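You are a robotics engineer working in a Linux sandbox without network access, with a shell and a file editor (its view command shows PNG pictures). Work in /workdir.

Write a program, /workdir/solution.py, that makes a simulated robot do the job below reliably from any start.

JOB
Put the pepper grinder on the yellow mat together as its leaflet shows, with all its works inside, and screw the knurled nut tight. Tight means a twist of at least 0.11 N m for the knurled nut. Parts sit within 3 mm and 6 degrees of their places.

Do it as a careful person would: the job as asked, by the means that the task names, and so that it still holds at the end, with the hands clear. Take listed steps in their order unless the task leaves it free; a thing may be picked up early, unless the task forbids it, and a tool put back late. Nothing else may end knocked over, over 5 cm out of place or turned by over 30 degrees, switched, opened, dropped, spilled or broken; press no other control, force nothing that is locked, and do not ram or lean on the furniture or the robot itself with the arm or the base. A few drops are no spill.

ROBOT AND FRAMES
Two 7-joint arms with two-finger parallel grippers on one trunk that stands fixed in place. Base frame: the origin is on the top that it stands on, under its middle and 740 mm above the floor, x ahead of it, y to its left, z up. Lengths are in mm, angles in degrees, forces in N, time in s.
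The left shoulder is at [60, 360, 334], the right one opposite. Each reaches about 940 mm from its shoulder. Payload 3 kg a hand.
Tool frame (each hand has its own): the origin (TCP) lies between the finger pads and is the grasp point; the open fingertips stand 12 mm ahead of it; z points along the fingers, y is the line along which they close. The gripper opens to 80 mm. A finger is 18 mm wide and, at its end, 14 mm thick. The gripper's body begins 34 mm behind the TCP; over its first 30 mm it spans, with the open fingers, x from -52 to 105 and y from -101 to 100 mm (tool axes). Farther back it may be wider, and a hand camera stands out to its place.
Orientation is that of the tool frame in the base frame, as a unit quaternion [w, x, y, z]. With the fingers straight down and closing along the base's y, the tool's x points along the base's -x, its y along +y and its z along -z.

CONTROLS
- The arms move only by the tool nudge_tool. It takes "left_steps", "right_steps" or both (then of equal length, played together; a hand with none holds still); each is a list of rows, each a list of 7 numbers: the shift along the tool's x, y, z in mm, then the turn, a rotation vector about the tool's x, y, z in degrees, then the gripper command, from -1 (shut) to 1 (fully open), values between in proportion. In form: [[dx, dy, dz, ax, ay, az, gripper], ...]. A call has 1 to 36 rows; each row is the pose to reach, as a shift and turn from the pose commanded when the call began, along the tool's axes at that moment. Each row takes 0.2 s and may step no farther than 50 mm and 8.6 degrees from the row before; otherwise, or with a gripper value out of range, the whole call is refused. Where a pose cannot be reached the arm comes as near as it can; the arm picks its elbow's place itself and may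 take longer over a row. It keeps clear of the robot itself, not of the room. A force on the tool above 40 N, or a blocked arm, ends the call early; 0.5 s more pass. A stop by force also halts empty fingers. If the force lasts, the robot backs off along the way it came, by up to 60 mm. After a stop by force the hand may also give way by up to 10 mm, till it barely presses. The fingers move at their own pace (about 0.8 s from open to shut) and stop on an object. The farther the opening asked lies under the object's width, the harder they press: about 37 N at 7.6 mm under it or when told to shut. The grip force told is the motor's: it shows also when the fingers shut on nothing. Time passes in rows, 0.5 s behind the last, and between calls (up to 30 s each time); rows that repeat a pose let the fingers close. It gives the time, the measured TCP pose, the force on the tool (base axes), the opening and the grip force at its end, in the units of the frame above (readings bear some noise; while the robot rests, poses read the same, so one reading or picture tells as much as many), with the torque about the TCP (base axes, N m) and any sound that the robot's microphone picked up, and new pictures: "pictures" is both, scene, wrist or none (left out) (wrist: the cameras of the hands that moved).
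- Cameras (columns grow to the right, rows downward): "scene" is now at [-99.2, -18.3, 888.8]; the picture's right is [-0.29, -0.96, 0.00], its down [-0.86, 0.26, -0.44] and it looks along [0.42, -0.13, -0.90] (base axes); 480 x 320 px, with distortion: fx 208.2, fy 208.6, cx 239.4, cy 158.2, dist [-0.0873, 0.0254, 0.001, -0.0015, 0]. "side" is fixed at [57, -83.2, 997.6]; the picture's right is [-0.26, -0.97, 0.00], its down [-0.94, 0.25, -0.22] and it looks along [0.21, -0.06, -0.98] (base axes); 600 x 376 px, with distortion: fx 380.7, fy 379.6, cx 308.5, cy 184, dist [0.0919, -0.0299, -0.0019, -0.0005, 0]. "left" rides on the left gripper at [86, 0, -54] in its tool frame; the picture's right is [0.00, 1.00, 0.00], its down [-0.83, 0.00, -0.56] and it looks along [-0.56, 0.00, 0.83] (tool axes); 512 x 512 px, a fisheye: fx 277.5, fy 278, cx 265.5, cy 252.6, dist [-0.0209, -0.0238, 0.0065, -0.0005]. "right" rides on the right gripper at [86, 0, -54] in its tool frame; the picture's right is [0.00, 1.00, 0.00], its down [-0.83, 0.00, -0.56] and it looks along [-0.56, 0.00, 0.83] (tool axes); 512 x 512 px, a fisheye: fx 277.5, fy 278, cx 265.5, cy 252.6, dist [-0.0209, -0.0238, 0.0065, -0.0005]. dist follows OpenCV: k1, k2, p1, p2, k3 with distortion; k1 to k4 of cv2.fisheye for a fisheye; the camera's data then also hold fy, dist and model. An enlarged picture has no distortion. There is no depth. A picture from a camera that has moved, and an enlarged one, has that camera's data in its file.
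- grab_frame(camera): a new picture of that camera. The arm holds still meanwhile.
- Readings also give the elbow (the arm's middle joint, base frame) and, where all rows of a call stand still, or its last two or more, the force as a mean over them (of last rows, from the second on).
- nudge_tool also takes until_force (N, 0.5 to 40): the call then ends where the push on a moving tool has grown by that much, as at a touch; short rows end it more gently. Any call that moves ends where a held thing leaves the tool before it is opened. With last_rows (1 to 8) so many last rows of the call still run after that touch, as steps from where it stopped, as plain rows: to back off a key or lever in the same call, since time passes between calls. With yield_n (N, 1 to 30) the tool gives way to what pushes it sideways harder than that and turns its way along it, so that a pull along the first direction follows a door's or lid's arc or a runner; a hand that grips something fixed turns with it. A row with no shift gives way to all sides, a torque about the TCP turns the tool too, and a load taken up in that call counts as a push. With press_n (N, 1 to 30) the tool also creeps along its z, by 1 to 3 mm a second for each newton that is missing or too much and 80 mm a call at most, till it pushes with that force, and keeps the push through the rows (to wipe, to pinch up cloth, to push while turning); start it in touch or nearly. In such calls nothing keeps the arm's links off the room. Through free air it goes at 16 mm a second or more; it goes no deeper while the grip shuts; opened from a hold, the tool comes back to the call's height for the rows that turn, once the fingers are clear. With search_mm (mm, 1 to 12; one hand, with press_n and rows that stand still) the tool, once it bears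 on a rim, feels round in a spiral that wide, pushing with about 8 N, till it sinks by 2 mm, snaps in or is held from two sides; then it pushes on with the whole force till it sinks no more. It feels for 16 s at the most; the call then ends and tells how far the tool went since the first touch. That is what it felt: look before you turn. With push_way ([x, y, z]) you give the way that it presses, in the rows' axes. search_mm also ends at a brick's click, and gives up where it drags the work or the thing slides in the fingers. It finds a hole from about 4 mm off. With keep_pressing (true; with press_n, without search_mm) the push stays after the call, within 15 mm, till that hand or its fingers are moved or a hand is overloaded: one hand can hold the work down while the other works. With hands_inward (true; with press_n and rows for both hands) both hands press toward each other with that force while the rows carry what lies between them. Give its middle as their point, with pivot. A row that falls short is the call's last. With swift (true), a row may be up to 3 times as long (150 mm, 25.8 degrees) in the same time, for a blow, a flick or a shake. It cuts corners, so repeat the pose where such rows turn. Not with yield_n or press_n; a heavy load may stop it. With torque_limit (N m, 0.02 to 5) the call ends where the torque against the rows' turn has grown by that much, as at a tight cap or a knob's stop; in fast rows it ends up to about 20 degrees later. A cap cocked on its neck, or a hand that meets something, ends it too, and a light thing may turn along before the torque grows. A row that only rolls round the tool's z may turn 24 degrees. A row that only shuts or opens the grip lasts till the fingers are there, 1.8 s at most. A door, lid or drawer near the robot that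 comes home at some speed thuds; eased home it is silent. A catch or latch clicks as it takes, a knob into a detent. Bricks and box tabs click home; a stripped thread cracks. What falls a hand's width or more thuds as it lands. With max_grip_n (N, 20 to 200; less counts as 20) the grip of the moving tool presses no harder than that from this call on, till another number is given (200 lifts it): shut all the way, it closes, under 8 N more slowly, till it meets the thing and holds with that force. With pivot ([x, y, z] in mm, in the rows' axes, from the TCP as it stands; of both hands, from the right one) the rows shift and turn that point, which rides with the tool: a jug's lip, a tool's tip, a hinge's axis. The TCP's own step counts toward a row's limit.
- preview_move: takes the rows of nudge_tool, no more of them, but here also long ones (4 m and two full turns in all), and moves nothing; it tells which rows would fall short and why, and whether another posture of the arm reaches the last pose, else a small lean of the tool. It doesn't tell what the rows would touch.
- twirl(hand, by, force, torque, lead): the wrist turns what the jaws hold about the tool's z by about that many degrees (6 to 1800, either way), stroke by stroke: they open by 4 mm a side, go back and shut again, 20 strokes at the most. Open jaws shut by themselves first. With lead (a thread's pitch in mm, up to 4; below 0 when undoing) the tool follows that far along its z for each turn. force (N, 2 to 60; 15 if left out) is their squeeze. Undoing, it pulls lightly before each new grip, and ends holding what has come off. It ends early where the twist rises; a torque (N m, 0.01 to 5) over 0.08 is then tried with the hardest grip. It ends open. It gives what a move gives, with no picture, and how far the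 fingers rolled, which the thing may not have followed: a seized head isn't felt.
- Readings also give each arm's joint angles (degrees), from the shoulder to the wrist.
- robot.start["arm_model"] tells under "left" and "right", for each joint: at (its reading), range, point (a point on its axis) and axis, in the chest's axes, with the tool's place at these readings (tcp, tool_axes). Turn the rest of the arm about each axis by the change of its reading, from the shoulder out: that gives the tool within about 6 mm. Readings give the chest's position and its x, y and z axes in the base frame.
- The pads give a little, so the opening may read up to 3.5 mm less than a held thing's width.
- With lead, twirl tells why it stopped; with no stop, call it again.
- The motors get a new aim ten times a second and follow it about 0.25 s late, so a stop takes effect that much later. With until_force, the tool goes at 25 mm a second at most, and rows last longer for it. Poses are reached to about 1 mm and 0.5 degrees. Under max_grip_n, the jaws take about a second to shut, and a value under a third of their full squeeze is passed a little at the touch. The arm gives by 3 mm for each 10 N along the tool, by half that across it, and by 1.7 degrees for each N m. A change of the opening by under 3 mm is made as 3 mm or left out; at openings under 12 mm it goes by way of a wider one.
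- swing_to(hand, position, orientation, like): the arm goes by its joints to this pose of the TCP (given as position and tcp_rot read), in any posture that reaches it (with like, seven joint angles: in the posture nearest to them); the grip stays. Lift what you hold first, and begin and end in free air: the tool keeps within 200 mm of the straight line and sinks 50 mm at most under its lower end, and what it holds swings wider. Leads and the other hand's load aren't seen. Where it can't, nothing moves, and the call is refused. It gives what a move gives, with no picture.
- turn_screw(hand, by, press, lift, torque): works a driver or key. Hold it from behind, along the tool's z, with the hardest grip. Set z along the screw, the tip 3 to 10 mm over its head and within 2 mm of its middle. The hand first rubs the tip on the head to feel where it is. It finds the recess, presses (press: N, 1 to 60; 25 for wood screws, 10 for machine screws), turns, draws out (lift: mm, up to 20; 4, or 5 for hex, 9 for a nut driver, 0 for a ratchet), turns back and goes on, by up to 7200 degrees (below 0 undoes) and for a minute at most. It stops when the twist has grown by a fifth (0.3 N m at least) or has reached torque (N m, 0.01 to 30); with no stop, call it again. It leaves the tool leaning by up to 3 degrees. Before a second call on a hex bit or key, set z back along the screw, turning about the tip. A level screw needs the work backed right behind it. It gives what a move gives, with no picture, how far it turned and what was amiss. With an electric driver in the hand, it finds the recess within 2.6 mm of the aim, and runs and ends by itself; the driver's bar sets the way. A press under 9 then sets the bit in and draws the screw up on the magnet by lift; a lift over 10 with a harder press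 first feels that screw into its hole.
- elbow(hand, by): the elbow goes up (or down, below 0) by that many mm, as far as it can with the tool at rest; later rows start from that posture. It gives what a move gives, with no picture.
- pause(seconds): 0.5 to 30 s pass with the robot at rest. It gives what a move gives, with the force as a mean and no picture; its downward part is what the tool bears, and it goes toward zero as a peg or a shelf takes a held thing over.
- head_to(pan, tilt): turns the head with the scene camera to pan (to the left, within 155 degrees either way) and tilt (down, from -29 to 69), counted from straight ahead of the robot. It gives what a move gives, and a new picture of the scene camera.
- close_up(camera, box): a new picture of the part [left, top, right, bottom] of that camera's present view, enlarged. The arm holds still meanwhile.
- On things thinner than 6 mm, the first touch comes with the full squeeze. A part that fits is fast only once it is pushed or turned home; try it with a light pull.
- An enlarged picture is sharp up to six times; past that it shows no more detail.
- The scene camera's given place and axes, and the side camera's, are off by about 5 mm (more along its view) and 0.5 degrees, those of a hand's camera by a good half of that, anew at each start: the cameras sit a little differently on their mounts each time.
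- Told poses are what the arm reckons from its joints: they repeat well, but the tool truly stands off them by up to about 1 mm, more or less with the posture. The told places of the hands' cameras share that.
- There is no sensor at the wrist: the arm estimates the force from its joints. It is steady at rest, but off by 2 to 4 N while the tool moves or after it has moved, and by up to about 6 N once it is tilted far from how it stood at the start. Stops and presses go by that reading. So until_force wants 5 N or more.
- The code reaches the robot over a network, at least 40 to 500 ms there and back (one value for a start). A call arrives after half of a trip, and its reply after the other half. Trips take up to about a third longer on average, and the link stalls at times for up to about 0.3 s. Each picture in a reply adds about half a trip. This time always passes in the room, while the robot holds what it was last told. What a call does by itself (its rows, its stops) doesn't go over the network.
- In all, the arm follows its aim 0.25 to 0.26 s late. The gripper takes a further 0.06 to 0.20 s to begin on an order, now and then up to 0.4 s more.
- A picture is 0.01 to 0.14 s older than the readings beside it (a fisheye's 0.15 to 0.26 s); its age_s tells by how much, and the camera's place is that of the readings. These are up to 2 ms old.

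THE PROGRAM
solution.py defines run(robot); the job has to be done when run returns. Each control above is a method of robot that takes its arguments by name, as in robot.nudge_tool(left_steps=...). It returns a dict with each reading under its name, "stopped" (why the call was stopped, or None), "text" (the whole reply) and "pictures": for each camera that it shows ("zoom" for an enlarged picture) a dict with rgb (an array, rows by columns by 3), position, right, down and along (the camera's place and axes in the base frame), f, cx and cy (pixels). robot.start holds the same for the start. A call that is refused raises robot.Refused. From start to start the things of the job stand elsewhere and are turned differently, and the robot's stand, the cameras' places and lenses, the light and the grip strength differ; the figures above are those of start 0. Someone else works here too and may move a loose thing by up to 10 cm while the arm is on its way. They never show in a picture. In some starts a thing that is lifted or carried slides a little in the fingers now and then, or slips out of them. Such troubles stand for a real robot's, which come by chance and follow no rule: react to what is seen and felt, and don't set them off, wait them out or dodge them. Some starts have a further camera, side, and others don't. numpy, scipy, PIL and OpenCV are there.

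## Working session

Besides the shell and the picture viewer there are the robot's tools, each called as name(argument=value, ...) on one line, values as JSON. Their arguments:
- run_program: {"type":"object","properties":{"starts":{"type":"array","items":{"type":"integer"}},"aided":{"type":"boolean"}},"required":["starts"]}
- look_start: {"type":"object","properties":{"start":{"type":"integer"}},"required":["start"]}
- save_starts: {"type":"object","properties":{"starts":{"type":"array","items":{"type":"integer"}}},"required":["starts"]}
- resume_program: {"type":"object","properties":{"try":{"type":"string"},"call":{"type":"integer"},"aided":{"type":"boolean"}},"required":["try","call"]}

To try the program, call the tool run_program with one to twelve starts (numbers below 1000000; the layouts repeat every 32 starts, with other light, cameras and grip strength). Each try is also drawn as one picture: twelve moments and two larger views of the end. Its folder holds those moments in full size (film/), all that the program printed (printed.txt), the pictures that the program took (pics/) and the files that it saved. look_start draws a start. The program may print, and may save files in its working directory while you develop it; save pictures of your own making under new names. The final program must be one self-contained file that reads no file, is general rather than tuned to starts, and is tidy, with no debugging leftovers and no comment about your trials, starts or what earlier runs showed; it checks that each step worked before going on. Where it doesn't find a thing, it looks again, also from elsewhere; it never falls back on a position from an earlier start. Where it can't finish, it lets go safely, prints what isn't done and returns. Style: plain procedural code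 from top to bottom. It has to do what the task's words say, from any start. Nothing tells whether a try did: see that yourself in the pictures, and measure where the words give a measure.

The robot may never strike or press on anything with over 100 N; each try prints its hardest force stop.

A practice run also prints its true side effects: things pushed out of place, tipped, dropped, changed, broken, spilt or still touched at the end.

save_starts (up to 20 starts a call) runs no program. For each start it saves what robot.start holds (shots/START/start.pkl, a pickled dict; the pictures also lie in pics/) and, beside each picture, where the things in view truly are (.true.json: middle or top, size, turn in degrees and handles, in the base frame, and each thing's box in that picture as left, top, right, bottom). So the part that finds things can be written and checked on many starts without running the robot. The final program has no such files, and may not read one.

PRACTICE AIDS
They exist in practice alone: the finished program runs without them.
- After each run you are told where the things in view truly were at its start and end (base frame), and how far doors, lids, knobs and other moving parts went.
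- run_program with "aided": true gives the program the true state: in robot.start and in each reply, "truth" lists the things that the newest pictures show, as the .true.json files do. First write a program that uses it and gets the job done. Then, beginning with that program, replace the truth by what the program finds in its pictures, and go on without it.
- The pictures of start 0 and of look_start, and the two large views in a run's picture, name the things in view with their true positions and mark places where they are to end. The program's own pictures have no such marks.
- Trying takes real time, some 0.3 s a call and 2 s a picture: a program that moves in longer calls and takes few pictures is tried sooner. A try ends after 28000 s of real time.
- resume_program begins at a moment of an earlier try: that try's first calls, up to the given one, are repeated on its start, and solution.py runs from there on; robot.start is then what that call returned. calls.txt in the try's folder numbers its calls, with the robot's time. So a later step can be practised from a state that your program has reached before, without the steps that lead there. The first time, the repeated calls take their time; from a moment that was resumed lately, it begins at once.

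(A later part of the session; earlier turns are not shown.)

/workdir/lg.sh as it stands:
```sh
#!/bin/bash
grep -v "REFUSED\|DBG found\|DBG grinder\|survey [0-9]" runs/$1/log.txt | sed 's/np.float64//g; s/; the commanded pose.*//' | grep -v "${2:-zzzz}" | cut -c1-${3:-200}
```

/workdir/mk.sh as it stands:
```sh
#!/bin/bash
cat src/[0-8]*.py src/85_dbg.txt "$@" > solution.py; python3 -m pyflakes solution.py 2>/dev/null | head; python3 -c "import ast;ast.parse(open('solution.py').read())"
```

View /workdir/runs/057_start22/film.png

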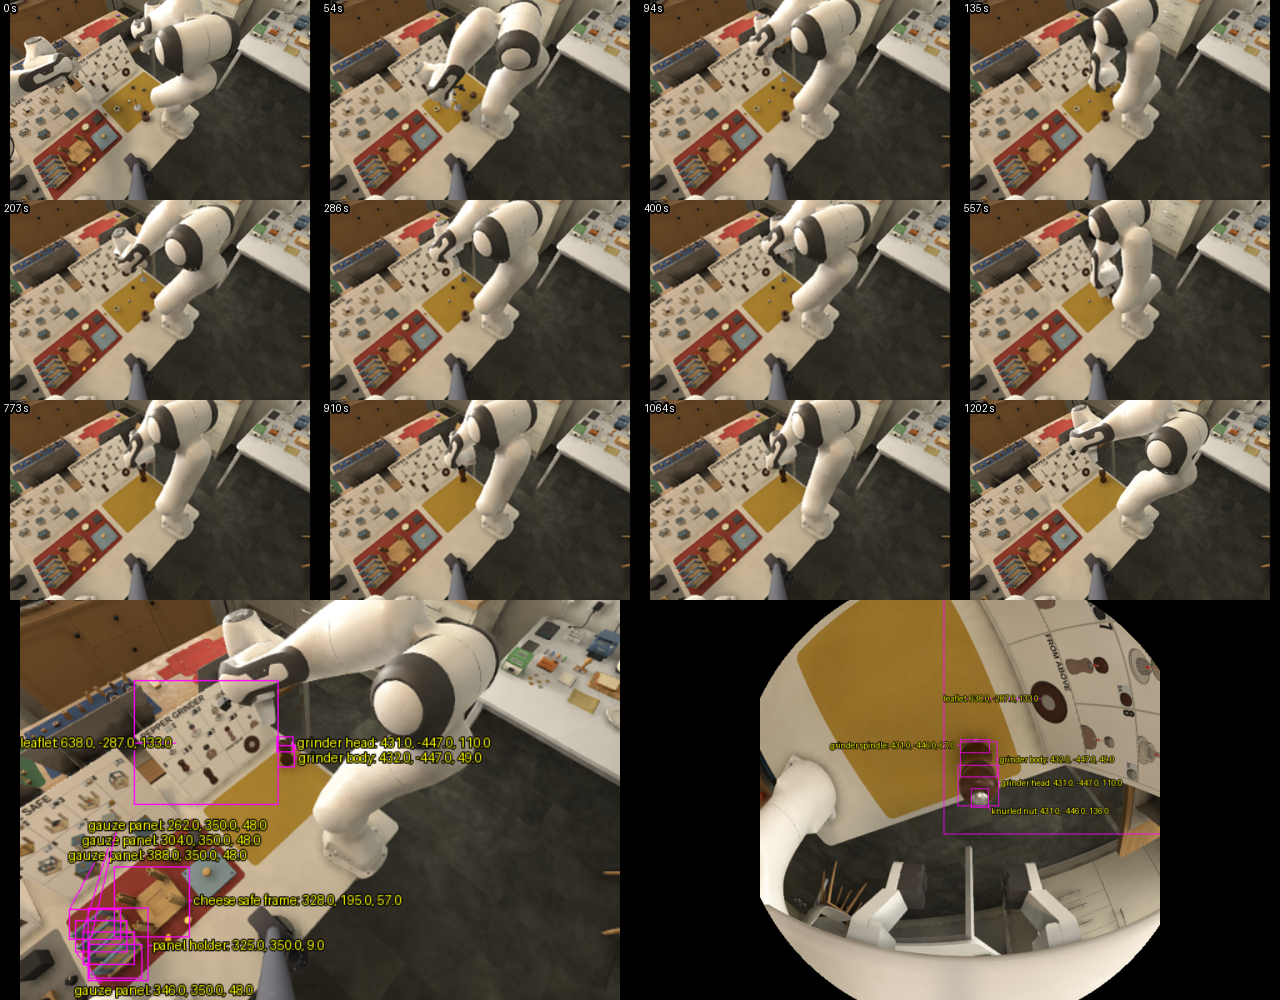

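```bash
cd /workdir && cp solution.py old/final_v1.py && ./mk.sh && grep -h "DBG twist" runs/049*/log.txt runs/050*/log.txt | sed 's/spindle.*//' | cut -c1-150 | head -70
```

```text
DBG twist -0.082 14 tq,lag,F,z [ -0.1   -0.04  -0.16 144.48] [0.04 0.07 0.55 0.15] 144.3 
DBG twist 0.085 14 tq,lag,F,z [  0.02   0.21  18.83 143.38] [0.04 0.06 0.81 0.08] 143.4 
DBG twist 0.131 14 tq,lag,F,z [  0.07   0.25  20.16 143.33] [0.08 0.06 0.96 0.07] 143.5 
DBG twist 0.124 14 tq,lag,F,z [  0.08   0.21  20.75 143.3 ] [0.05 0.06 0.54 0.  ] 143.3 
DBG twist -0.018 14 tq,lag,F,z [  0.01  -0.08  -0.25 145.01] [0.04 0.03 0.71 0.32] 145.3 
DBG twist 0.163 14 tq,lag,F,z [  0.15   0.19  16.46 142.41] [0.09 0.09 0.71 0.03] 142.5 
DBG twist 0.181 14 tq,lag,F,z [  0.17   0.21  16.43 142.45] [0.05 0.06 1.02 0.11] 142.4 
DBG twist 0.182 14 tq,lag,F,z [  0.18   0.19  17.29 142.38] [0.09 0.06 0.71 0.1 ] 142.3 
DBG twist -0.069 14 tq,lag,F,z [ -0.06  -0.09   0.55 144.93] [0.09 0.08 0.62 0.25] 144.8 
DBG twist 0.124 14 tq,lag,F,z [  0.07   0.23  17.45 142.81] [0.12 0.09 0.51 0.03] 142.8 
DBG twist 0.152 14 tq,lag,F,z [  0.12   0.22  17.16 142.81] [0.08 0.08 0.85 0.1 ] 142.8 
DBG twist 0.115 14 tq,lag,F,z [  0.08   0.18  17.48 142.75] [0.09 0.07 0.66 0.08] 142.9 
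DBG twist -0.049 14 tq,lag,F,z [ -0.05  -0.05  -0.13 144.87] [0.11 0.04 0.55 0.27] 144.9 
DBG twist 0.074 14 tq,lag,F,z [  0.02   0.18  15.91 142.79] [0.06 0.07 1.   0.1 ] 142.7 
DBG twist 0.141 14 tq,lag,F,z [  0.1    0.22  17.75 142.9 ] [0.09 0.09 0.88 0.  ] 142.9 
DBG twist 0.129 14 tq,lag,F,z [  0.1    0.19  18.58 142.86] [0.1  0.08 0.86 0.08] 142.7 
DBG twist 0.004 14 tq,lag,F,z [  0.03  -0.05   0.23 144.8 ] [0.06 0.09 0.57 0.21] 144.6 
DBG twist 0.193 14 tq,lag,F,z [  0.18   0.22  17.94 143.49] [0.06 0.08 0.58 0.1 ] 143.4 
DBG twist 0.230 14 tq,lag,F,z [  0.23   0.24  17.94 143.36] [0.05 0.07 0.94 0.11] 143.2 
DBG twist 0.225 14 tq,lag,F,z [  0.21   0.25  18.13 143.42] [0.05 0.07 0.64 0.1 ] 143.4 
DBG twist 0.078 14 tq,lag,F,z [  0.15  -0.07   0.75 144.76] [0.09 0.08 0.47 0.21] 144.7 
DBG twist 0.264 14 tq,lag,F,z [  0.28   0.23  18.18 142.78] [0.1  0.09 0.91 0.17] 142.5 
DBG twist 0.261 14 tq,lag,F,z [  0.32   0.14  18.69 143.  ] [0.13 0.06 1.56 0.06] 142.9 
DBG twist 0.284 14 tq,lag,F,z [  0.31   0.24  18.68 142.76] [0.07 0.08 1.37 0.07] 142.6 
DBG twist -0.040 14 tq,lag,F,z [ -0.04  -0.03  -0.67 145.2 ] [0.08 0.06 0.59 0.26] 145.3 
DBG twist 0.110 14 tq,lag,F,z [  0.07   0.19  15.33 143.14] [0.06 0.07 0.65 0.06] 143.2 
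DBG twist 0.119 14 tq,lag,F,z [  0.08   0.21  17.9  142.94] [0.07 0.05 0.69 0.06] 142.9 
DBG twist 0.153 14 tq,lag,F,z [  0.11   0.24  18.42 142.86] [0.06 0.07 0.78 0.09] 142.9 
DBG twist -0.154 14 tq,lag,F,z [ -0.19  -0.08  -0.25 144.58] [0.06 0.06 0.5  0.21] 144.5 
DBG twist -0.010 14 tq,lag,F,z [ -0.12   0.22  17.35 143.11] [0.09 0.09 0.35 0.07] 143.1 
DBG twist 0.029 14 tq,lag,F,z [ -0.07   0.23  17.12 143.15] [0.09 0.08 0.56 0.06] 143.1 
DBG twist 0.046 14 tq,lag,F,z [ -0.05   0.25  16.85 143.23] [0.09 0.1  0.54 0.05] 143.3 
DBG twist -0.086 14 tq,lag,F,z [ -0.1   -0.05   1.52 144.78] [0.05 0.11 0.76 0.38] 145.0 
DBG twist 0.094 14 tq,lag,F,z [  0.03   0.23  20.92 142.98] [0.08 0.07 0.8  0.1 ] 142.9 
DBG twist 0.100 14 tq,lag,F,z [  0.04   0.23  20.8  143.02] [0.06 0.08 0.95 0.12] 143.0 
DBG twist 0.111 14 tq,lag,F,z [  0.07   0.19  20.91 143.05] [0.07 0.05 0.81 0.15] 142.8 
DBG twist 0.117 14 tq,lag,F,z [  0.22  -0.1   -1.14 144.77] [0.07 0.07 0.57 0.19] 144.9 
DBG twist 0.287 14 tq,lag,F,z [  0.34   0.17  16.41 143.08] [0.07 0.07 0.65 0.05] 143.1 
DBG twist 0.318 14 tq,lag,F,z [  0.37   0.22  17.38 143.23] [0.06 0.06 1.29 0.06] 143.1 
DBG twist 0.303 14 tq,lag,F,z [  0.36   0.2   17.73 142.98] [0.07 0.09 1.15 0.09] 142.9 
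DBG twist -0.021 14 tq,lag,F,z [  0.01  -0.09  -1.01 144.71] [0.08 0.08 0.75 0.21] 145.1 
DBG twist 0.149 14 tq,lag,F,z [  0.14   0.17  17.55 142.94] [0.06 0.04 1.13 0.06] 142.9 
DBG twist 0.146 14 tq,lag,F,z [  0.12   0.2   18.67 142.81] [0.06 0.07 1.05 0.03] 142.8 
DBG twist 0.215 14 tq,lag,F,z [  0.19   0.26  21.2  142.95] [0.07 0.07 1.02 0.05] 142.9 
```

run_program(starts=[22], aided=true)

```text
start 22: the program ran to its end; ended at 1068 s after 532 calls; force stops 0; side effects: none; picture: runs/058_start22/film.png
truly, at the start (base frame, mm): grinder spindle middle [290.0, -255.0, 67.0], turned -48.0 degrees; grinding cone middle [365.0, -388.0, 9.0], turned -129.0 degrees; grinding ring middle [384.0, -147.0, 9.0], turned -159.0 degrees; grinder spring middle [411.0, -66.0, 10.0], turned -111.0 degrees; grinder body middle [188.0, -241.0, 43.0], turned -24.0 degrees; guide bush middle [440.0, -345.0, 6.0], turned 38.0 degrees; grinder head middle [277.0, -401.0, 18.0], turned -120.0 degrees; knurled nut middle [368.0, -249.0, 9.0], turned -165.0 degrees; leaflet middle [634.0, 195.0, 133.0], turned -90.0 degrees; cheese slate middle [425.0, -5.0, 7.0], turned -90.0 degrees; leaflet middle [638.0, -287.0, 133.0], turned -88.0 degrees; goat cheese box middle [425.0, 80.0, 14.0], turned -80.0 degrees; cheese safe roof middle [290.0, 32.0, 16.0], turned -90.0 degrees; leaflet middle [951.0, 5.0, 133.0], turned 90.0 degrees; cheese safe frame middle [328.0, 195.0, 57.0], turned -90.0 degrees
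truly, at the end (base frame, mm): grinder spindle middle [434.0, -453.0, 67.0], turned 112.0 degrees; grinding cone middle [435.0, -452.0, 15.0], turned -157.0 degrees; grinding ring middle [434.0, -452.0, 15.0], turned 121.0 degrees; grinder spring middle [434.0, -452.0, 33.0], turned 99.0 degrees; grinder body middle [434.0, -452.0, 49.0], turned -167.0 degrees; guide bush middle [434.0, -452.0, 92.0], turned 177.0 degrees; grinder head middle [434.0, -452.0, 110.0], turned -160.0 degrees; knurled nut middle [434.0, -453.0, 136.0], turned -163.0 degrees; leaflet middle [638.0, -287.0, 133.0], turned -88.0 degrees; gauze panel middle [346.0, 350.0, 48.0], turned -90.0 degrees; gauze panel middle [388.0, 350.0, 48.0], turned -90.0 degrees; gauze panel middle [304.0, 350.0, 48.0], turned -90.0 degrees; gauze panel middle [262.0, 350.0, 48.0], turned -90.0 degrees; panel holder middle [325.0, 350.0, 9.0], turned -90.0 degrees; cheese safe frame middle [328.0, 195.0, 57.0], turned -90.0 degrees
[529] The pepper grinder is put together and its nut is tight.
[532] calls 532 cpu 73.116008226
```

```bash
cd /workdir; ./lg.sh 058_start22 "check_load\|enter #" 200 | sed -n '/nut depth/,$p'; sed -n 440,530p runs/057_start22/calls.txt | awk '{printf "%s:%s:%s ", $1,$2,substr($4,1,1)}'
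```

```text
DBG nut depth 1.4567530882193296 [-0.1 -0.4  1.1]
  [373] fit 63 look_at_nut nut [ 436.08 -452.47  132.1    -0.      0.     -0.01] d [-0.67 -0.62  0.17 -0.    0.   -0.01] found [0.63] T [ 437. -452.  142.   97.    0.]
  [382] fit 64 look_at_nut nut [ 435.84 -453.08  131.67    0.      0.      0.  ] d [-0.24 -0.61 -0.42  0.    0.    0.  ] found [0.66] T [ 436. -453.  141.  178.    0.]
  [391] fit 65 look_at_nut nut [ 435.2  -453.    130.57   -0.      0.     -0.01] d [-0.64  0.08 -1.1  -0.    0.   -0.01] found [0.63] T [ 436. -453.  140. -102.    0.]
  [400] fit 66 look_at_nut nut [ 434.76 -453.15  130.04   -0.     -0.      0.03] d [-0.44 -0.16 -0.53 -0.   -0.    0.03] found [0.65] T [ 436. -453.  139.  -21.    0.]
  [409] fit 67 look_at_nut nut [ 434.68 -453.27  129.37    0.      0.      0.01] d [-0.08 -0.12 -0.67  0.    0.    0.01] found [0.66] T [ 435. -453.  139.   59.    0.]
  [418] fit 68 look_at_nut nut [ 434.86 -453.22  128.47   -0.      0.     -0.01] d [ 0.18  0.06 -0.9  -0.    0.   -0.01] found [0.67] T [ 436. -453.  138.  140.    0.]
  [427] fit 69 look_at_nut nut [ 434.68 -453.54  127.56    0.     -0.     -0.02] d [-0.18 -0.32 -0.9   0.   -0.   -0.02] found [0.64] T [ 436. -453.  137. -139.    0.]
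  [436] fit 70 look_at_nut nut [ 434.7  -452.76  126.9    -0.      0.     -0.02] d [ 0.02  0.78 -0.67 -0.    0.   -0.02] found [0.65] T [ 436. -453.  136.  -60.    0.]
DBG twist 0.001 14 tq,lag,F,z [  0.01  -0.01   1.37 144.75] [0.07 0.08 0.61 0.16] 144.7 spindle [ 436. -453.   67. -176.    0.]
  [453] fit 71 look_at_nut nut [ 434.56 -452.57  127.19   -0.      0.      0.  ] d [-0.14  0.19  0.29 -0.    0.    0.  ] found [0.66] T [ 436. -453.  136.  -60.    0.]
DBG twist 0.131 14 tq,lag,F,z [  0.1    0.2   17.92 142.92] [0.09 0.06 0.92 0.07] 143.0 spindle [ 437. -452.   67.  -65.    0.]
  [475] fit 72 look_at_nut nut [ 434.74 -451.39  127.12   -0.      0.     -0.03] d [ 0.18  1.18 -0.08 -0.    0.   -0.03] found [0.64] T [ 436. -452.  136.   34.    0.]
DBG twist 0.165 14 tq,lag,F,z [  0.14   0.22  20.79 142.91] [0.07 0.08 0.74 0.03] 142.9 spindle [ 438. -451.   67.   34.    0.]
  [497] fit 73 look_at_nut nut [ 434.78 -450.95  127.05   -0.      0.     -0.03] d [ 0.04  0.44 -0.07 -0.    0.   -0.03] found [0.63] T [ 436. -451.  136.  124.    0.]
DBG twist 0.000 1 tq,lag,F,z 0.0 0.0 140.3 spindle [ 438. -452.   67.    8.    0.]
  [507] fit 74 look_at_nut nut [ 434.06 -451.76  126.94    0.     -0.     -0.  ] d [-0.72 -0.81 -0.11  0.   -0.   -0.  ] found [0.63] T [ 435. -452.  136.   95.    0.]
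DBG twist 0.134 14 tq,lag,F,z [  0.1    0.2   18.17 142.92] [0.06 0.07 0.62 0.08] 142.9 spindle [ 436. -453.   67.  113.    0.]
  [529] fit 75 look_at_nut nut [ 433.5  -452.64  126.9    -0.      0.      0.01] d [-0.56 -0.88 -0.04 -0.    0.    0.01] found [0.64] T [ 434. -453.  136. -163.    0.]
The pepper grinder is put together and its nut is tight.
calls 532 cpu 73.116008226
440:914.6:n 441:916.1:n 442:917.6:n 443:919.1:n 444:920.6:n 445:922.0:n 446:923.6:n 447:925.1:n 448:926.6:n 449:928.1:n 450:929.6:n 451:930.5:n 452:938.4:n 453:938.6:c 454:939.7:n 455:941.0:n 456:942.7:n 457:944.2:n 458:945.7:n 459:947.2:n 460:948.7:n 461:950.2:n 462:951.7:n 463:953.2:n 464:954.7:n 465:956.2:n 466:957.3:n 467:958.6:n 468:959.5:n 469:964.8:n 470:965.0:c 471:966.0:n 472:967.5:n 473:969.2:n 474:970.8:n 475:972.3:n 476:973.8:n 477:975.5:n 478:977.0:n 479:978.6:n 480:980.1:n 481:981.6:n 482:983.1:n 483:984.6:n 484:986.2:n 485:987.7:n 486:989.2:n 487:990.7:n 488:992.0:n 489:993.3:n 490:994.2:n 491:1001.9:n 492:1002.0:c 493:1003.1:n 494:1004.6:n 495:1006.3:n 496:1007.8:n 497:1008.9:n 498:1010.2:n 499:1011.1:n 500:1012.6:n 501:1012.8:c 502:1013.8:n 503:1015.3:n 504:1016.8:n 505:1018.3:n 506:1019.4:n 507:1020.9:n 508:1021.8:n 509:1023.1:n 510:1023.3:c 511:1024.4:n 512:1025.9:n 513:1027.4:n 514:1028.9:n 515:1030.3:n 516:1031.9:n 517:1033.3:n 518:1034.8:n 519:1036.3:n 520:1037.8:n 521:1039.3:n 522:1040.8:n 523:1042.4:n 524:1043.9:n 525:1045.4:n 526:1046.9:n 527:1048.5:n 528:1049.6:n 529:1050.9:n 530:1051.8:n 
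```

```bash
cd /workdir && ls && cat src/60_nut.py && ls runs | tail -30
```

```text
build.sh
dev.py
dims.py
e1.py
e2.py
e3.py
e4.py
e5.py
e6.py
e7.py
ed.py
final.sh
geo14.pkl
kin.py
last.sh
lay.py
lg.sh
lib0.py
lib1.py
m.png
m1.png
mk.sh
mont.py
off.py
old
pics
prof.py
r1.py
runs
shots
showlog.py
shows.py
solution.py
src
start0
summ.py
sv.py
t1.py
t10.py
t11.py
t12.py
t13.py
t14.py
t15.py
t16.py
t17.py
t18.py
t19.py
t2.py
t20.py
t21.py
t22.py
t23.py
t24.py
t25.py
t26.py
t27.py
t28.py
t29.py
t3.py
t4.py
t5.py
t6.py
t7.py
t8.py
t9.py
tk.py
vis.py
# ---------------------------------------------------------------- screwing the nut down

def room_to_wind(arm, joints):
    """How far the wrist can still roll clockwise in a posture."""
    low, high = arm.model["range"][6]
    return (high - joints[6] if arm.model["axis"][6] @ arm.model["tool_axes"][2] > 0 else joints[6] - low) - 14


def start_nut(job, arm):
    """Sets the nut in the hand on the spindle's tip and gives it its first turn."""
    aim = line_up(job, arm)
    slide(job, arm, aim + 3 * UP, until_force=8)
    slide(job, arm, aim - 6 * UP, step=1.5, until_force=6)
    print('DBG nut depth', aim[2] - arm.position[2], arm.force)
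    slide(job, arm, arm.aim - 1.5 * UP, step=1)
    by = min(room_to_wind(arm, arm.joints), STROKE)
    wind(job, arm, arm.aim + arm.rot @ arm.load.foot, by, by / 360 * PITCH)
    slide(job, arm, [*arm.aim[:2], arm.position[2]])
    job.places["nut"] = load_pose(arm)
    let_go(job, arm)


def nut_grip(job):
    """Where the TCP goes to grip the nut on the spindle, with the fingertips well clear of the head."""
    nut = job.places["nut"]
    return np.array([*nut[:2], max(nut[2], MAT + SEAT["nut"]) + 17])


def look_at_nut(job, arm):
    """Rolls the open hand back for a new stroke and sees how far above its seat the nut is."""
    slide(job, arm, nut_grip(job), tool_axes(heading(-arm.rot[:, 0])))
    if room_to_wind(arm, arm.joints) < STROKE - 5:
        wind(job, arm, arm.aim, room_to_wind(arm, arm.joints) - STROKE)
    seen = look_at(job, arm, "nut", job.places["nut"] * [1, 1, 1, 0, 0, 0], [1.2, 1.2, 1, 0.1, 0.1, 1])
    if seen.found[0] < 0.4:
        view = close_look(job, arm, column(20, 0, 18) + job.places["nut"][:3])
        guesses = [(job.places["nut"] + [x, y, 0, 0, 0, 0]) * [1, 1, 1, 0, 0, 0] for x, y in product((0, -5, 5), repeat=2)]
        seen = best_fit("nut", [view], guesses, [2, 2, 0.7, 0.1, 0.1, 1], arm.mount)
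    if seen.found[0] < 0.3:
        raise Retry("the nut is not on the spindle")
    job.places["spindle"][:2] = seen.pose[:2]
    move_grinder(job, job.places["spindle"])
    job.places["nut"] = seen.pose
    return seen.pose[2] - MAT - SEAT["nut"]


def twists_felt(job, arm):
    """Winds a stroke in short steps, for as long as the fingertips stay off the head; returns the twist at each."""
    twists = []
    for _ in range(STROKE // 20):
        wind(job, arm, arm.aim, 20, step=5)
        if arm.position[2] < MAT + SEAT["nut"] + 13.5:
            break
        lag = Rot.from_matrix(arm.measured_rot @ arm.rot.T).as_rotvec(degrees=True)[2]
        twists.append((2 * arm.torque[2] + lag / 1.7) / 3)
        DBG.append((arm.torque[2], lag / 1.7, arm.force[2], arm.position[2]))
    print('DBG twist %.3f' % np.mean(twists[1:] or [0]), len(twists), 'tq,lag,F,z', np.mean(DBG[1:] or [0], 0), np.std(DBG[1:] or [0], 0), arm.position[2], 'spindle', TRUTH.get('spindle')); DBG.clear()
    return twists[1:]


def grip_nut(job, arm, sink):
    """Grips the nut and bears down on it, so that the mat keeps the grinder from turning along."""
    slide(job, arm, nut_grip(job))
    set_jaws(job, arm, 0, max_grip_n=200)
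    if abs(arm.opening - WIDTH["nut"]) > 3.5:
        set_jaws(job, arm, WIDTH["nut"] + JAW_ROOM)
        raise Retry("the fingers didn't shut on the nut")
    slide(job, arm, arm.aim - sink * UP, step=2)


def release_nut(job, arm):
    slide(job, arm, [*arm.aim[:2], arm.position[2] + 0.5], step=3)
    set_jaws(job, arm, WIDTH["nut"] + JAW_ROOM)


def return_to_nut(job, arm):
    """Brings the open hand back to a nut that is already on the spindle."""
    over_grinder(job, arm, SEAT["nut"] + 17)
    seen = look_at(job, arm, "nut", seated_pose(job, "nut") + [0, 0, 3, 0, 0, 0], [2, 2, 3, 0.1, 0.1, 1])
    if seen.found[0] < 0.3:
        raise GiveUp("the knurled nut is nowhere to be seen")
    job.places["nut"], arm.jaws = seen.pose, WIDTH["nut"] + JAW_ROOM
    slide(job, arm, nut_grip(job) + 20 * UP, until_force=8)


def screw_nut(job, arm):
    """Runs the nut down stroke by stroke, then tightens it against the grinder's grip on the mat."""
    for stroke in range(12):
        if look_at_nut(job, arm) < 0.6 and stroke > 6:
            break
        grip_nut(job, arm, 2.5)
        wind(job, arm, arm.aim, STROKE, STROKE / 360 * PITCH)
        release_nut(job, arm)
    idle, strokes, sink = np.mean(twists_felt(job, arm)), [], 9.5
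    for _ in range(9):
        look_at_nut(job, arm)
        grip_nut(job, arm, sink)
        twists = twists_felt(job, arm)
        release_nut(job, arm)
        if len(twists) < 8:
            sink -= 1
            continue
        strokes.append(np.mean(twists) - idle)
        if len(strokes) >= 3 and np.mean(strokes[-2:]) > TIGHT and look_at_nut(job, arm) < 2:
            return
        sink += 0.5 * (strokes[-1] < TIGHT + 0.03)
    raise GiveUp("the knurled nut doesn't get tight")


050_start39
050_start41
050_start46
050_start47
051_start41
052_start46
053_start41
054_start0
054_start14
054_start4
055_start0
055_start14
055_start4
056_start16
056_start17
056_start18
056_start19
056_start20
056_start21
057_start22
057_start23
057_start24
057_start25
057_start26
057_start27
057_start28
057_start29
057_start30
057_start31
058_start22
```

```bash
cd /workdir && cp old/final_v1.py solution.py && ls runs/057_start23 && ls runs/057_start23/pics | wc -l && cat runs/057_start23/printed.txt && cat runs/057_start30/printed.txt && head -30 runs/057_start23/calls.txt && grep -n "TIGHT\|STROKE\|PITCH" src/*.py
```

```text
calls.txt
film
film.png
pics
printed.txt
solution.py
256
Looking round again: the body had to make way.
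The pepper grinder is put together and its nut is tight.
Looking round again: the bush is not where it was.
The pepper grinder is put together and its nut is tight.
1 6.5 s nudge_tool
2 9.1 s swing_to
3 11.1 s nudge_tool
4 12.1 s nudge_tool
5 14.6 s swing_to
6 14.6 s grab_frame
7 15.7 s nudge_tool
8 16.6 s swing_to
9 16.7 s grab_frame
10 16.8 s close_up
11 17.0 s close_up
12 17.1 s close_up
13 17.3 s close_up
14 17.4 s close_up
15 17.6 s close_up
16 17.8 s close_up
17 17.9 s close_up
18 18.1 s close_up
19 19.7 s nudge_tool
20 24.5 s swing_to
21 24.6 s grab_frame
22 24.7 s close_up
23 24.9 s close_up
24 25.0 s close_up
25 25.2 s close_up
26 25.4 s close_up
27 25.5 s close_up
28 25.7 s close_up
29 25.8 s close_up
30 26.0 s close_up
src/00_head.py:47:PITCH, STROKE, TIGHT, STIFFNESS = 1.0, 280, 0.14, 2.4
src/60_nut.py:16:    by = min(room_to_wind(arm, arm.joints), STROKE)
src/60_nut.py:17:    wind(job, arm, arm.aim + arm.rot @ arm.load.foot, by, by / 360 * PITCH)
src/60_nut.py:32:    if room_to_wind(arm, arm.joints) < STROKE - 5:
src/60_nut.py:33:        wind(job, arm, arm.aim, room_to_wind(arm, arm.joints) - STROKE)
src/60_nut.py:50:    for _ in range(STROKE // 20):
src/60_nut.py:92:        wind(job, arm, arm.aim, STROKE, STROKE / 360 * PITCH)
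src/60_nut.py:104:        if len(strokes) >= 3 and np.mean(strokes[-2:]) > TIGHT and look_at_nut(job, arm) < 2:
src/60_nut.py:106:        sink += 0.5 * (strokes[-1] < TIGHT + 0.03)
```

```bash
cd /workdir && wc -l src/*.py && cat src/70_*.py src/80_*.py 2>/dev/null | head -400
```

```text
   69 src/00_head.py
  231 src/10_kin.py
  155 src/20_move.py
  194 src/30_fit.py
   89 src/40_find.py
  220 src/45_survey.py
  296 src/50_hand.py
  119 src/54_room.py
  130 src/55_thread.py
  109 src/60_nut.py
   93 src/80_main.py
   30 src/90_test.py
   24 src/91_creep.py
   40 src/92_res.py
   33 src/93_res.py
 1832 total
# ---------------------------------------------------------------- the job

def ready_spindle(job, arm):
    """Has the spindle stand where it can be worked on, as long as it can be moved. The bare spindle is measured."""
    bare = len(job.done) == 1
    for _ in range(4):
        spindle = job.places["spindle"]
        handy = "body" in job.done or handiness(job, arm, "spindle", spindle[None])[0] > (0 if bare else -25)
        if handy and tilt_of(spindle) < STANDING:
            return calibrate(job, arm) if bare else move_grinder(job, spindle)
        if take(job, arm, "spindle"):
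            set_down(job, arm)
        else:
            clear_way_to(job, arm, "spindle")
    raise GiveUp("the spindle can't be brought to the mat")


def put_on(job, arm, name):
    """Takes a part from the table and puts it on the spindle. One that isn't on the table has to be there already."""
    if name in job.places:
        carry_to_spindle(job, arm, name)
        (start_nut if name == "nut" else thread)(job, arm)
    elif name == "nut":
        return_to_nut(job, arm)
    elif not is_seated(job, arm, name, 12, 2 * IN_SIGHT):
        tip_grinder(job, arm, name)
        if not is_seated(job, arm, name, 12):
            raise GiveUp(f"the {name} is nowhere to be seen")


def fit_part(job, arm, name):
    """Brings a part to its place in the grinder, and sees that it is there."""
    put_on(job, arm, name)
    if name == "nut":
        return screw_nut(job, arm)
    if name == "bush":
        press_bush(job, arm)
    if not is_seated(job, arm, name):
        raise Retry(f"the {name} is not in its place")


def work_on(job, arm, name):
    """Does the step for one part, anew from a look round whenever something turns out otherwise than expected."""
    job.in_vain, job.venturing = [], False
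    for attempt in range(25):
        try:
            if arm.load is not None:
                set_down(job, arm)
            if attempt > 0 or name not in job.places:
                look_round(job, arm)
            ready_spindle(job, arm)
            fit_part(job, arm, name)
            job.done.append(name)
            return move_grinder(job, job.places["spindle"])
        except Retry as trouble:
            print(f"Looking round again: {trouble}.")
    raise GiveUp(f"the {name} keeps going astray")


def lay_down(job, arm):
    """Lowers the load straight down till it meets something, and lets it go."""
    slide(job, arm, [*arm.aim[:2], 0], step=5, until_force=6)
    let_go(job, arm)


def rise(job, arm):
    leave(job, arm)
    slide(job, arm, [*arm.aim[:2], max(arm.aim[2], 300)], until_force=12)


def stand_clear(job, arm):
    """Puts down what the hand holds, if need be, and lifts the hand well away."""
    for step in (set_down, lay_down, rise):
        try:
            if step is rise or arm.load is not None:
                step(job, arm)
        except (GiveUp, Retry, job.robot.Refused) as trouble:
            print(f"While clearing away: {trouble}.")


def run(robot):
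    job, arm = make_job(robot), None
    try:
        find_mat(job)
        arm = choose_arm(job)
        measure_mat(job, arm)
        for name in SEAT:
            work_on(job, arm, name)
        print("The pepper grinder is put together and its nut is tight.")
    except (GiveUp, robot.Refused) as reason:
        print(f"Not finished: {reason}. Not fitted: {', '.join(name for name in SHAPES if name not in job.done)}.")
    if arm is not None:
        stand_clear(job, arm)
```

```bash
cd /workdir && ls runs/057_start23/pics | grep png | tr '\n' ' '; echo; ls runs/057_start30/pics | grep png | tr '\n' ' '; cat mont.py; cat src/00_head.py; cat src/55_thread.py
```

```text
000_left.png 000_right.png 000_scene.png 000_side.png 008_right.png 011_right.png 012_zoom.png 013_zoom.png 014_zoom.png 016_zoom.png 017_zoom.png 018_zoom.png 019_zoom.png 020_zoom.png 021_zoom.png 025_right.png 026_zoom.png 027_zoom.png 028_zoom.png 029_zoom.png 030_zoom.png 031_zoom.png 032_zoom.png 033_zoom.png 034_zoom.png 040_zoom.png 047_zoom.png 053_zoom.png 064_zoom.png 070_zoom.png 076_zoom.png 083_zoom.png 101_zoom.png 108_zoom.png 113_zoom.png 123_right.png 124_zoom.png 125_zoom.png 126_zoom.png 127_zoom.png 128_zoom.png 129_zoom.png 130_zoom.png 131_zoom.png 132_zoom.png 135_right.png 136_zoom.png 137_zoom.png 138_zoom.png 139_zoom.png 140_zoom.png 141_zoom.png 142_zoom.png 143_zoom.png 145_zoom.png 150_zoom.png 155_zoom.png 161_zoom.png 167_zoom.png 174_zoom.png 180_zoom.png 186_zoom.png 188_zoom.png 189_zoom.png 201_zoom.png 202_zoom.png 208_zoom.png 214_zoom.png 220_zoom.png 222_zoom.png 223_zoom.png 235_zoom.png 236_zoom.png 242_zoom.png 248_zoom.png 253_zoom.png 255_zoom.png 256_zoom.png 269_zoom.png 270_zoom.png 275_zoom.png 282_zoom.png 287_zoom.png 289_zoom.png 290_zoom.png 302_zoom.png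 303_zoom.png 309_zoom.png 315_zoom.png 320_zoom.png 322_zoom.png 323_zoom.png 335_zoom.png 337_zoom.png 358_zoom.png 359_zoom.png 365_zoom.png 371_zoom.png 376_zoom.png 378_zoom.png 379_zoom.png 391_zoom.png 392_zoom.png 397_zoom.png 403_zoom.png 409_zoom.png 413_zoom.png 423_zoom.png 428_zoom.png 434_zoom.png 439_zoom.png 445_zoom.png 451_zoom.png 456_zoom.png 458_zoom.png 459_zoom.png 470_zoom.png 479_zoom.png 489_zoom.png 498_zoom.png 508_zoom.png 517_zoom.png 526_zoom.png 536_zoom.png 554_zoom.png 576_zoom.png 599_zoom.png 622_zoom.png 
000_left.png 000_right.png 000_scene.png 000_side.png 008_right.png 012_right.png 013_zoom.png 014_zoom.png 015_zoom.png 016_zoom.png 017_zoom.png 018_zoom.png 019_zoom.png 020_zoom.png 022_zoom.png 026_right.png 027_zoom.png 028_zoom.png 029_zoom.png 030_zoom.png 031_zoom.png 032_zoom.png 033_zoom.png 034_zoom.png 035_zoom.png 041_zoom.png 048_zoom.png 054_zoom.png 065_zoom.png 072_zoom.png 078_zoom.png 085_zoom.png 091_zoom.png 098_zoom.png 104_zoom.png 110_zoom.png 117_zoom.png 123_zoom.png 125_zoom.png 126_zoom.png 139_zoom.png 140_zoom.png 146_zoom.png 152_zoom.png 158_zoom.png 160_zoom.png 161_zoom.png 173_zoom.png 174_zoom.png 180_zoom.png 187_zoom.png 192_zoom.png 194_zoom.png 195_zoom.png 207_zoom.png 209_zoom.png 214_zoom.png 221_zoom.png 226_zoom.png 228_zoom.png 229_zoom.png 241_zoom.png 242_zoom.png 248_zoom.png 253_zoom.png 259_zoom.png 264_zoom.png 269_right.png 270_zoom.png 271_zoom.png 272_zoom.png 273_zoom.png 274_zoom.png 275_zoom.png 276_zoom.png 277_zoom.png 278_zoom.png 281_right.png 282_zoom.png 283_zoom.png 284_zoom.png 285_zoom.png 286_zoom.png 287_zoom.png 288_zoom.png 289_zoom.png 290_zoom.png 295_zoom.png 301_zoom.png 306_zoom.png 308_zoom.png 309_zoom.png 321_zoom.png 323_zoom.png 341_zoom.png 342_zoom.png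 348_zoom.png 354_zoom.png 359_zoom.png 361_zoom.png 362_zoom.png 374_zoom.png 375_zoom.png 380_zoom.png 386_zoom.png 391_zoom.png 396_zoom.png 402_zoom.png 408_zoom.png 413_zoom.png 415_zoom.png 416_zoom.png 427_zoom.png 437_zoom.png 446_zoom.png 456_zoom.png 465_zoom.png 475_zoom.png 484_zoom.png 494_zoom.png 511_zoom.png 534_zoom.png 557_zoom.png 579_zoom.png import sys,glob
from PIL import Image,ImageDraw
def mont(files,cols=4,size=None,out='m.png'):
    ims=[Image.open(f).convert('RGB') for f in files]
    w=size or max(i.width for i in ims)
    if size: ims=[i.resize((size,int(i.height*size/i.width)),Image.LANCZOS) for i in ims]
    h=max(i.height for i in ims)
    rows=(len(ims)+cols-1)//cols
    M=Image.new('RGB',(w*min(cols,len(ims)),h*rows))
    for k,(i,f) in enumerate(zip(ims,files)):
        ImageDraw.Draw(i).text((3,3),f.split('/')[-1],fill=(255,0,255))
        M.paste(i,(k%cols*w,k//cols*h))
    M.save(out)
if __name__=='__main__':
    mont(sys.argv[3:],int(sys.argv[1]),int(sys.argv[2]) or None)
"""Puts the pepper grinder together: spindle, cone, ring, spring, body, guide bush, head, knurled nut.

Lengths are in mm and angles in degrees. A part's pose is [x, y, z of its foot, lean about x, lean about y, yaw].
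"""
from itertools import product
from types import SimpleNamespace

import cv2
import numpy as np
from scipy.spatial.transform import Rotation as Rot

UP = np.array([0.0, 0.0, 1.0])

# Outlines and rims are (radius, height) pairs; "square" is half the side of a square hole and its height;
# "rests" are the tilts at which a part can come to rest (ring, spring and bush are the same either way up);
# "colour" is brightness, redness and blueness, as logarithms of their ratios to those of the yellow mat.
SHAPES = {
    "spindle": dict(profile=[(3.0, 126.0), (3.0, 133.0), (2.0, 134.0)], rims=[(2.0, 134.0)], rests=(0, 101), colour=(0.05, -0.13, 0.45)),
    "cone": dict(profile=[(12.9, 0), (12.9, 7.5), (8.3, 17)], rims=[(8.3, 17), (12.7, 0)], square=(3.49, 17),
                 rests=(0, 117, 90, 180), colour=(-0.5, -0.15, 0.6)),
    "ring": dict(profile=[(17.8, 0), (19, 1.2), (19, 17.3), (17.8, 18.5)], rims=[(13.6, 18.5), (17.8, 18.5), (13.6, 0), (17.8, 0)],
                 rests=(0, 90), colour=(-0.05, -0.1, 0.6)),
    "spring": dict(profile=[(6.7, 0.5), (6.7, 19.2)], rims=[(5.2, 19.6), (5.2, 0)], rests=(0, 90), colour=(-0.5, 0.14, -0.3)),
    "body": dict(profile=[(26, 0), (27, 2), (27, 14), (25, 78), (25, 84.5), (24, 86)], rims=[(13.85, 86), (19.3, 0)],
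                 rests=(0, 92, 180), colour=(-0.85, 0.15, 0.5)),
    "bush": dict(profile=[(12.6, 0), (13.6, 1), (13.6, 10.4), (12.6, 11.4)], rims=[(4.82, 11.4), (4.82, 0)],
                 rests=(0, 90), colour=(-0.85, -0.2, 0.75)),
    "head": dict(profile=[(22, 0), (24, 3), (25.9, 12), (26, 19), (24.5, 25), (22.6, 30), (17, 34.3), (12, 36.2)],
                 rims=[(14, 0), (22, 0)], square=(3.49, 36.2), rests=(0, 95, 124, 141, 159, 180), colour=(-0.8, 0.17, 0.5)),
    "nut": dict(profile=[(8.1, 0), (10.5, 4.8), (10.5, 13), (7.7, 15.8), (3, 17.2)], rims=[(10.3, 13.5), (8.0, 0), (3.25, 0)],
                rests=(0, 90, 180), colour=(0.05, -0.2, 0.75)),
}
FOOT_RADIUS, FOOT_HEIGHT, SHAFT_HALF, SHOULDER, TIP = 26.85, 5.0, 3.21, 124.5, 134.0
CORNERS = np.array([[1, 1], [-1, 1], [-1, -1], [1, -1]])

# Width at the grip, height of the fingertips over the part's foot, and height of its foot in the grinder.
WIDTH = dict(spindle=7, cone=26, ring=38, spring=13.5, body=51, bush=27, head=52, nut=20.5)
FINGERTIPS = dict(spindle=96, cone=2, ring=3, spring=3, body=73, bush=2.5, head=7, nut=3)
# For gripping a lying part by its end faces: their distance, and how far above its axis to grip.
END_FACES = dict(spindle=(5, 22), ring=(18.5, 13), bush=(11.4, 8), head=(36.2, 12), nut=(17.2, 4))
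SEAT = dict(cone=5.7, ring=5.5, spring=22.5, body=5.8, bush=86.4, head=91.7, nut=127.8)
LOWEST, GRINDER_GRIP = dict(bush=89.5), 116
MAT, JAW_ROOM, GRIP, FREE_AIR, HOVER, PUSH, LEAD = 0.3, 18, 30, 200, 52, 60, 5
STANDING, UPSIDE_DOWN, LEANS = 20, 150, (0, -12, 12, -25, 24, -38, 34, -48, -55)
TIPPING = [*range(0, 54, 9), *range(54, -1, -9)]
IN_SIGHT, PLAIN = 0.22, 0.7
PITCH, STROKE, TIGHT, STIFFNESS = 1.0, 280, 0.14, 2.4
PROBES = [(0, 0, 0), (0, 0, 0), (1.2, 0, 3), (-1.2, 0, -3), (0, 1.2, 6), (0, -1.2, -6)]

# How high the things beside the mat may stand, by their distance from its edge.
NEIGHBOURS = [(52, 12), (66, 14), (80, 20), (95, 26), (110, 33), (130, 33), (155, 33), (180, 33), (210, 70), (210, 95), (210, 116)]

# The hand without its fingers, as boxes in the tool frame: palm, side box, camera, its bracket, wrist, knob, cable.
HAND_BOXES = [[(-19, -102, -55), (19, 102, -34)], [(-24, -102, -100), (24, 102, -50)], [(-52, -16, -82), (-24, 16, -46)],
              [(68, -16, -78), (94, 16, -47.5)], [(94, -16, -80), (105, 16, -57)], [(24, -8, -95), (70, 8, -62)],
              [(-42, -42, -215), (42, 42, -95)], [(0, -88, -140), (75, 0, -95)], [(-8, 40, -115), (8, 105, -90)]]
CAMERA_PLACE = np.array([86.3, 0, -54.7])
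MOUNT_DOUBT = np.array([3, 3, 3, 0.4, 0.4, 0.4])
CAMERA_AXES = np.array([[0, 1, 0], [-0.8267, 0, -0.5627], [-0.5627, 0, 0.8267]])


class GiveUp(Exception):
    """The job can't be finished."""


class Retry(Exception):
    """A step went wrong; it is begun anew after another look round."""


# ---------------------------------------------------------------- putting the parts on the spindle

def spindle_tip(job):
    pose = job.places["spindle"]
    return pose[:3] + turn_of(pose[3:])[:, 2] * TIP


def seated_pose(job, name):
    spindle = job.places["spindle"]
    return np.array([*spindle[:2], spindle[2] + SEAT[name], 0, 0, spindle[5]])


def move_grinder(job, pose):
    """Notes a new place of the spindle, and of all that is on it."""
    job.places["spindle"], job.spindle_yaw = pose, pose[5]
    job.places.update({name: seated_pose(job, name) for name in job.done[1:]})


def look_at_spindle(job, arm, stops):
    """Measures the spindle's tip anew, from these places of the hand."""
    spindle, views = job.places["spindle"] * [1, 1, 0, 0, 0, 1] + [0, 0, MAT, 0, 0, 0], []
    for stop in stops:
        slide(job, arm, stop, until_force=12)
        views.append(close_look(job, arm, column(9, 112, 136) + spindle[:3]))
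    seen = fit_any_yaw("spindle", views, spindle, [1.5, 1.5, 0.7, 0.1, 0.1, 3], arm.mount)
    if seen.found.min() < 0.3:
        raise Retry("the spindle is not where it was")
    move_grinder(job, seen.pose)


def over_grinder(job, arm, lowest):
    """Brings the empty hand upright over the grinder, on a way that leads down to this height."""
    spindle, ways = job.places["spindle"], []
    for yaw in spindle[5] + np.arange(0, 360, 90):
        rot = tool_axes(yaw)
        stops = [spindle[:3] + 165 * UP + 20 * rot[:, 0], spindle[:3] + 165 * UP, spindle[:3] + lowest * UP]
        ways.append(way_down(arm, stops, rot, FREE_AIR + 15))
    arm.jaws = 80
    if not enter(job, arm, rank(job, arm, ways, hand_boxes(80), obstacles(job, list(SHAPES)))):
        raise GiveUp("the grinder is out of reach")


def is_seated(job, arm, name, slack=3.0, least=IN_SIGHT):
    """Looks whether a part sits in its place on the spindle."""
    over_grinder(job, arm, 160)
    look_at_spindle(job, arm, arm.way.path[LEAD:LEAD + 1])
    pose = seated_pose(job, name)
    seen = look_at(job, arm, name, pose, [0.5, 0.5, 3, 1.5, 1.5, 3])
    return seen.found[0] > least and abs(seen.pose[2] - pose[2]) < slack


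def press_bush(job, arm):
    """Presses the guide bush home with the fingertips on either side of the shaft; twisting it centres the body."""
    home = SEAT["bush"] + size_of("bush")[1] + 12
    over_grinder(job, arm, home)
    look_at_spindle(job, arm, arm.way.path[LEAD:LEAD + 2])
    home = job.places["spindle"][:3] + home * UP
    set_jaws(job, arm, 14)
    slide(job, arm, home + 12 * UP, step=4, until_force=10)
    slide(job, arm, home + 2 * UP, step=1.5)
    for force in (7, 10, 20, 26, 32):
        slide(job, arm, [*home[:2], arm.position[2] - force / STIFFNESS - 1], step=1.5)
        print('DBG press', force, arm.position[2] - home[2], arm.force)
        if arm.position[2] > home[2] + 0.9:
            for by in (35, -70, 35):
                wind(job, arm, arm.aim, by)
        elif max(force, arm.force[2]) > 17:
            return slide(job, arm, home + 8 * UP, step=3)
    raise GiveUp("the guide bush doesn't go home")


def ways_on(job, arm):
    """Ways that carry the load past two places for a look at the spindle, over it, and down as far as the hand can go."""
    name, spindle, tip, level = arm.load.name, job.places["spindle"], spindle_tip(job), upright(arm)
    if not will_thread(name, -np.degrees(np.arcsin(level[2, 0]))):
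        return []
    keyed = "square" in SHAPES[name]
    turns = spindle[5] - load_pose(arm, level)[5] + np.arange(0, 360, 90) if keyed else np.arange(0, 360, 20)
    lowest = spindle[:3] + max(SEAT[name], LOWEST.get(name, 0)) * UP
    shaft = column(3, 100, TIP) + spindle[:3]
    while gap_to_points(lowest - level @ arm.load.foot, level, np.array(HAND_BOXES, float), shaft) < 2.5:
        lowest = lowest + UP
    ways = []
    for rot in (spin(turn) @ level for turn in turns):
        over, camera = tip + 15 * UP - rot @ arm.load.foot, rot @ CAMERA_PLACE * [1, 1, 0]
        aside = over - camera * max(1 - 20 / np.linalg.norm(camera), (size_of(name)[0] + 18) / np.linalg.norm(camera))
        stops = [aside - 18 * rot[:, 1], aside + 18 * rot[:, 1], *np.linspace(over, lowest - rot @ arm.load.foot, 4)]
        off_mat = max(0, 40 - inside_mat(job, aside))
        ways.append(way_down(arm, stops, rot, FREE_AIR + over[2] - TIP - 15, off_mat / 15))
        ways[-1].depth = tip[2] - lowest[2]
    ways = rank(job, arm, ways, loaded_boxes(arm), obstacles(job, job.done))
    return [way for way in ways if name != "nut" or room_to_wind(arm, way.posture) > 200]


def line_up(job, arm):
    """Brings the load over the spindle's tip, both newly measured. Returns the TCP's place for the load on the tip."""
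    look_at_spindle(job, arm, arm.way.path[LEAD:LEAD + 2])
    check_load(job, arm)
    rot = upright(arm)
    if "square" in SHAPES[arm.load.name]:
        rot = spin((job.places["spindle"][5] - load_pose(arm)[5] + 45) % 90 - 45) @ rot
    slide(job, arm, spindle_tip(job) + 12 * UP - rot @ arm.load.foot, rot, until_force=8)
    return spindle_tip(job) - rot @ arm.load.foot


def thread(job, arm):
    """Threads the load on the spindle, lowers it as far as the hand can go, and lets it slide home."""
    for dx, dy, twist in PROBES:
        aim = line_up(job, arm) + [dx, dy, 0]
        slide(job, arm, aim + 4 * UP, spin(twist) @ arm.rot, until_force=8)
        slide(job, arm, aim - arm.way.depth * UP, step=2.5, until_force=7)
        print('DBG insert', (dx, dy, twist), 'depth', aim[2] - arm.position[2], 'of', arm.way.depth, arm.force)
        if aim[2] - arm.position[2] > arm.way.depth - 2.5:
            return let_go(job, arm)
        slide(job, arm, [*arm.aim[:2], aim[2] + 15], step=5)
    raise GiveUp(f"the {arm.load.name} doesn't go on")


def carry_to_spindle(job, arm, name):
    """Takes a part in a grip that will do at the spindle, and goes to the first stop of a way there."""
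    for _ in range(5):
        if not take(job, arm, name):
            clear_way_to(job, arm, name)
        elif arm.load.tilt < STANDING and enter(job, arm, ways_on(job, arm)):
            return
        else:
            set_down(job, arm)
    raise GiveUp(f"the {name} can't be brought to the spindle")
```

```bash
cd /workdir && A=runs/057_start23/pics; B=runs/057_start30/pics; python mont.py 6 260 $A/242_zoom.png $A/248_zoom.png $A/253_zoom.png $A/255_zoom.png $A/256_zoom.png $A/270_zoom.png $A/275_zoom.png $A/282_zoom.png $A/287_zoom.png $A/290_zoom.png $A/302_zoom.png $A/303_zoom.png $B/180_zoom.png $B/187_zoom.png $B/192_zoom.png $B/195_zoom.png $B/207_zoom.png $B/209_zoom.png $B/214_zoom.png $B/221_zoom.png $B/226_zoom.png $B/229_zoom.png $B/241_zoom.png $B/242_zoom.png
```

```text
(no output)
```

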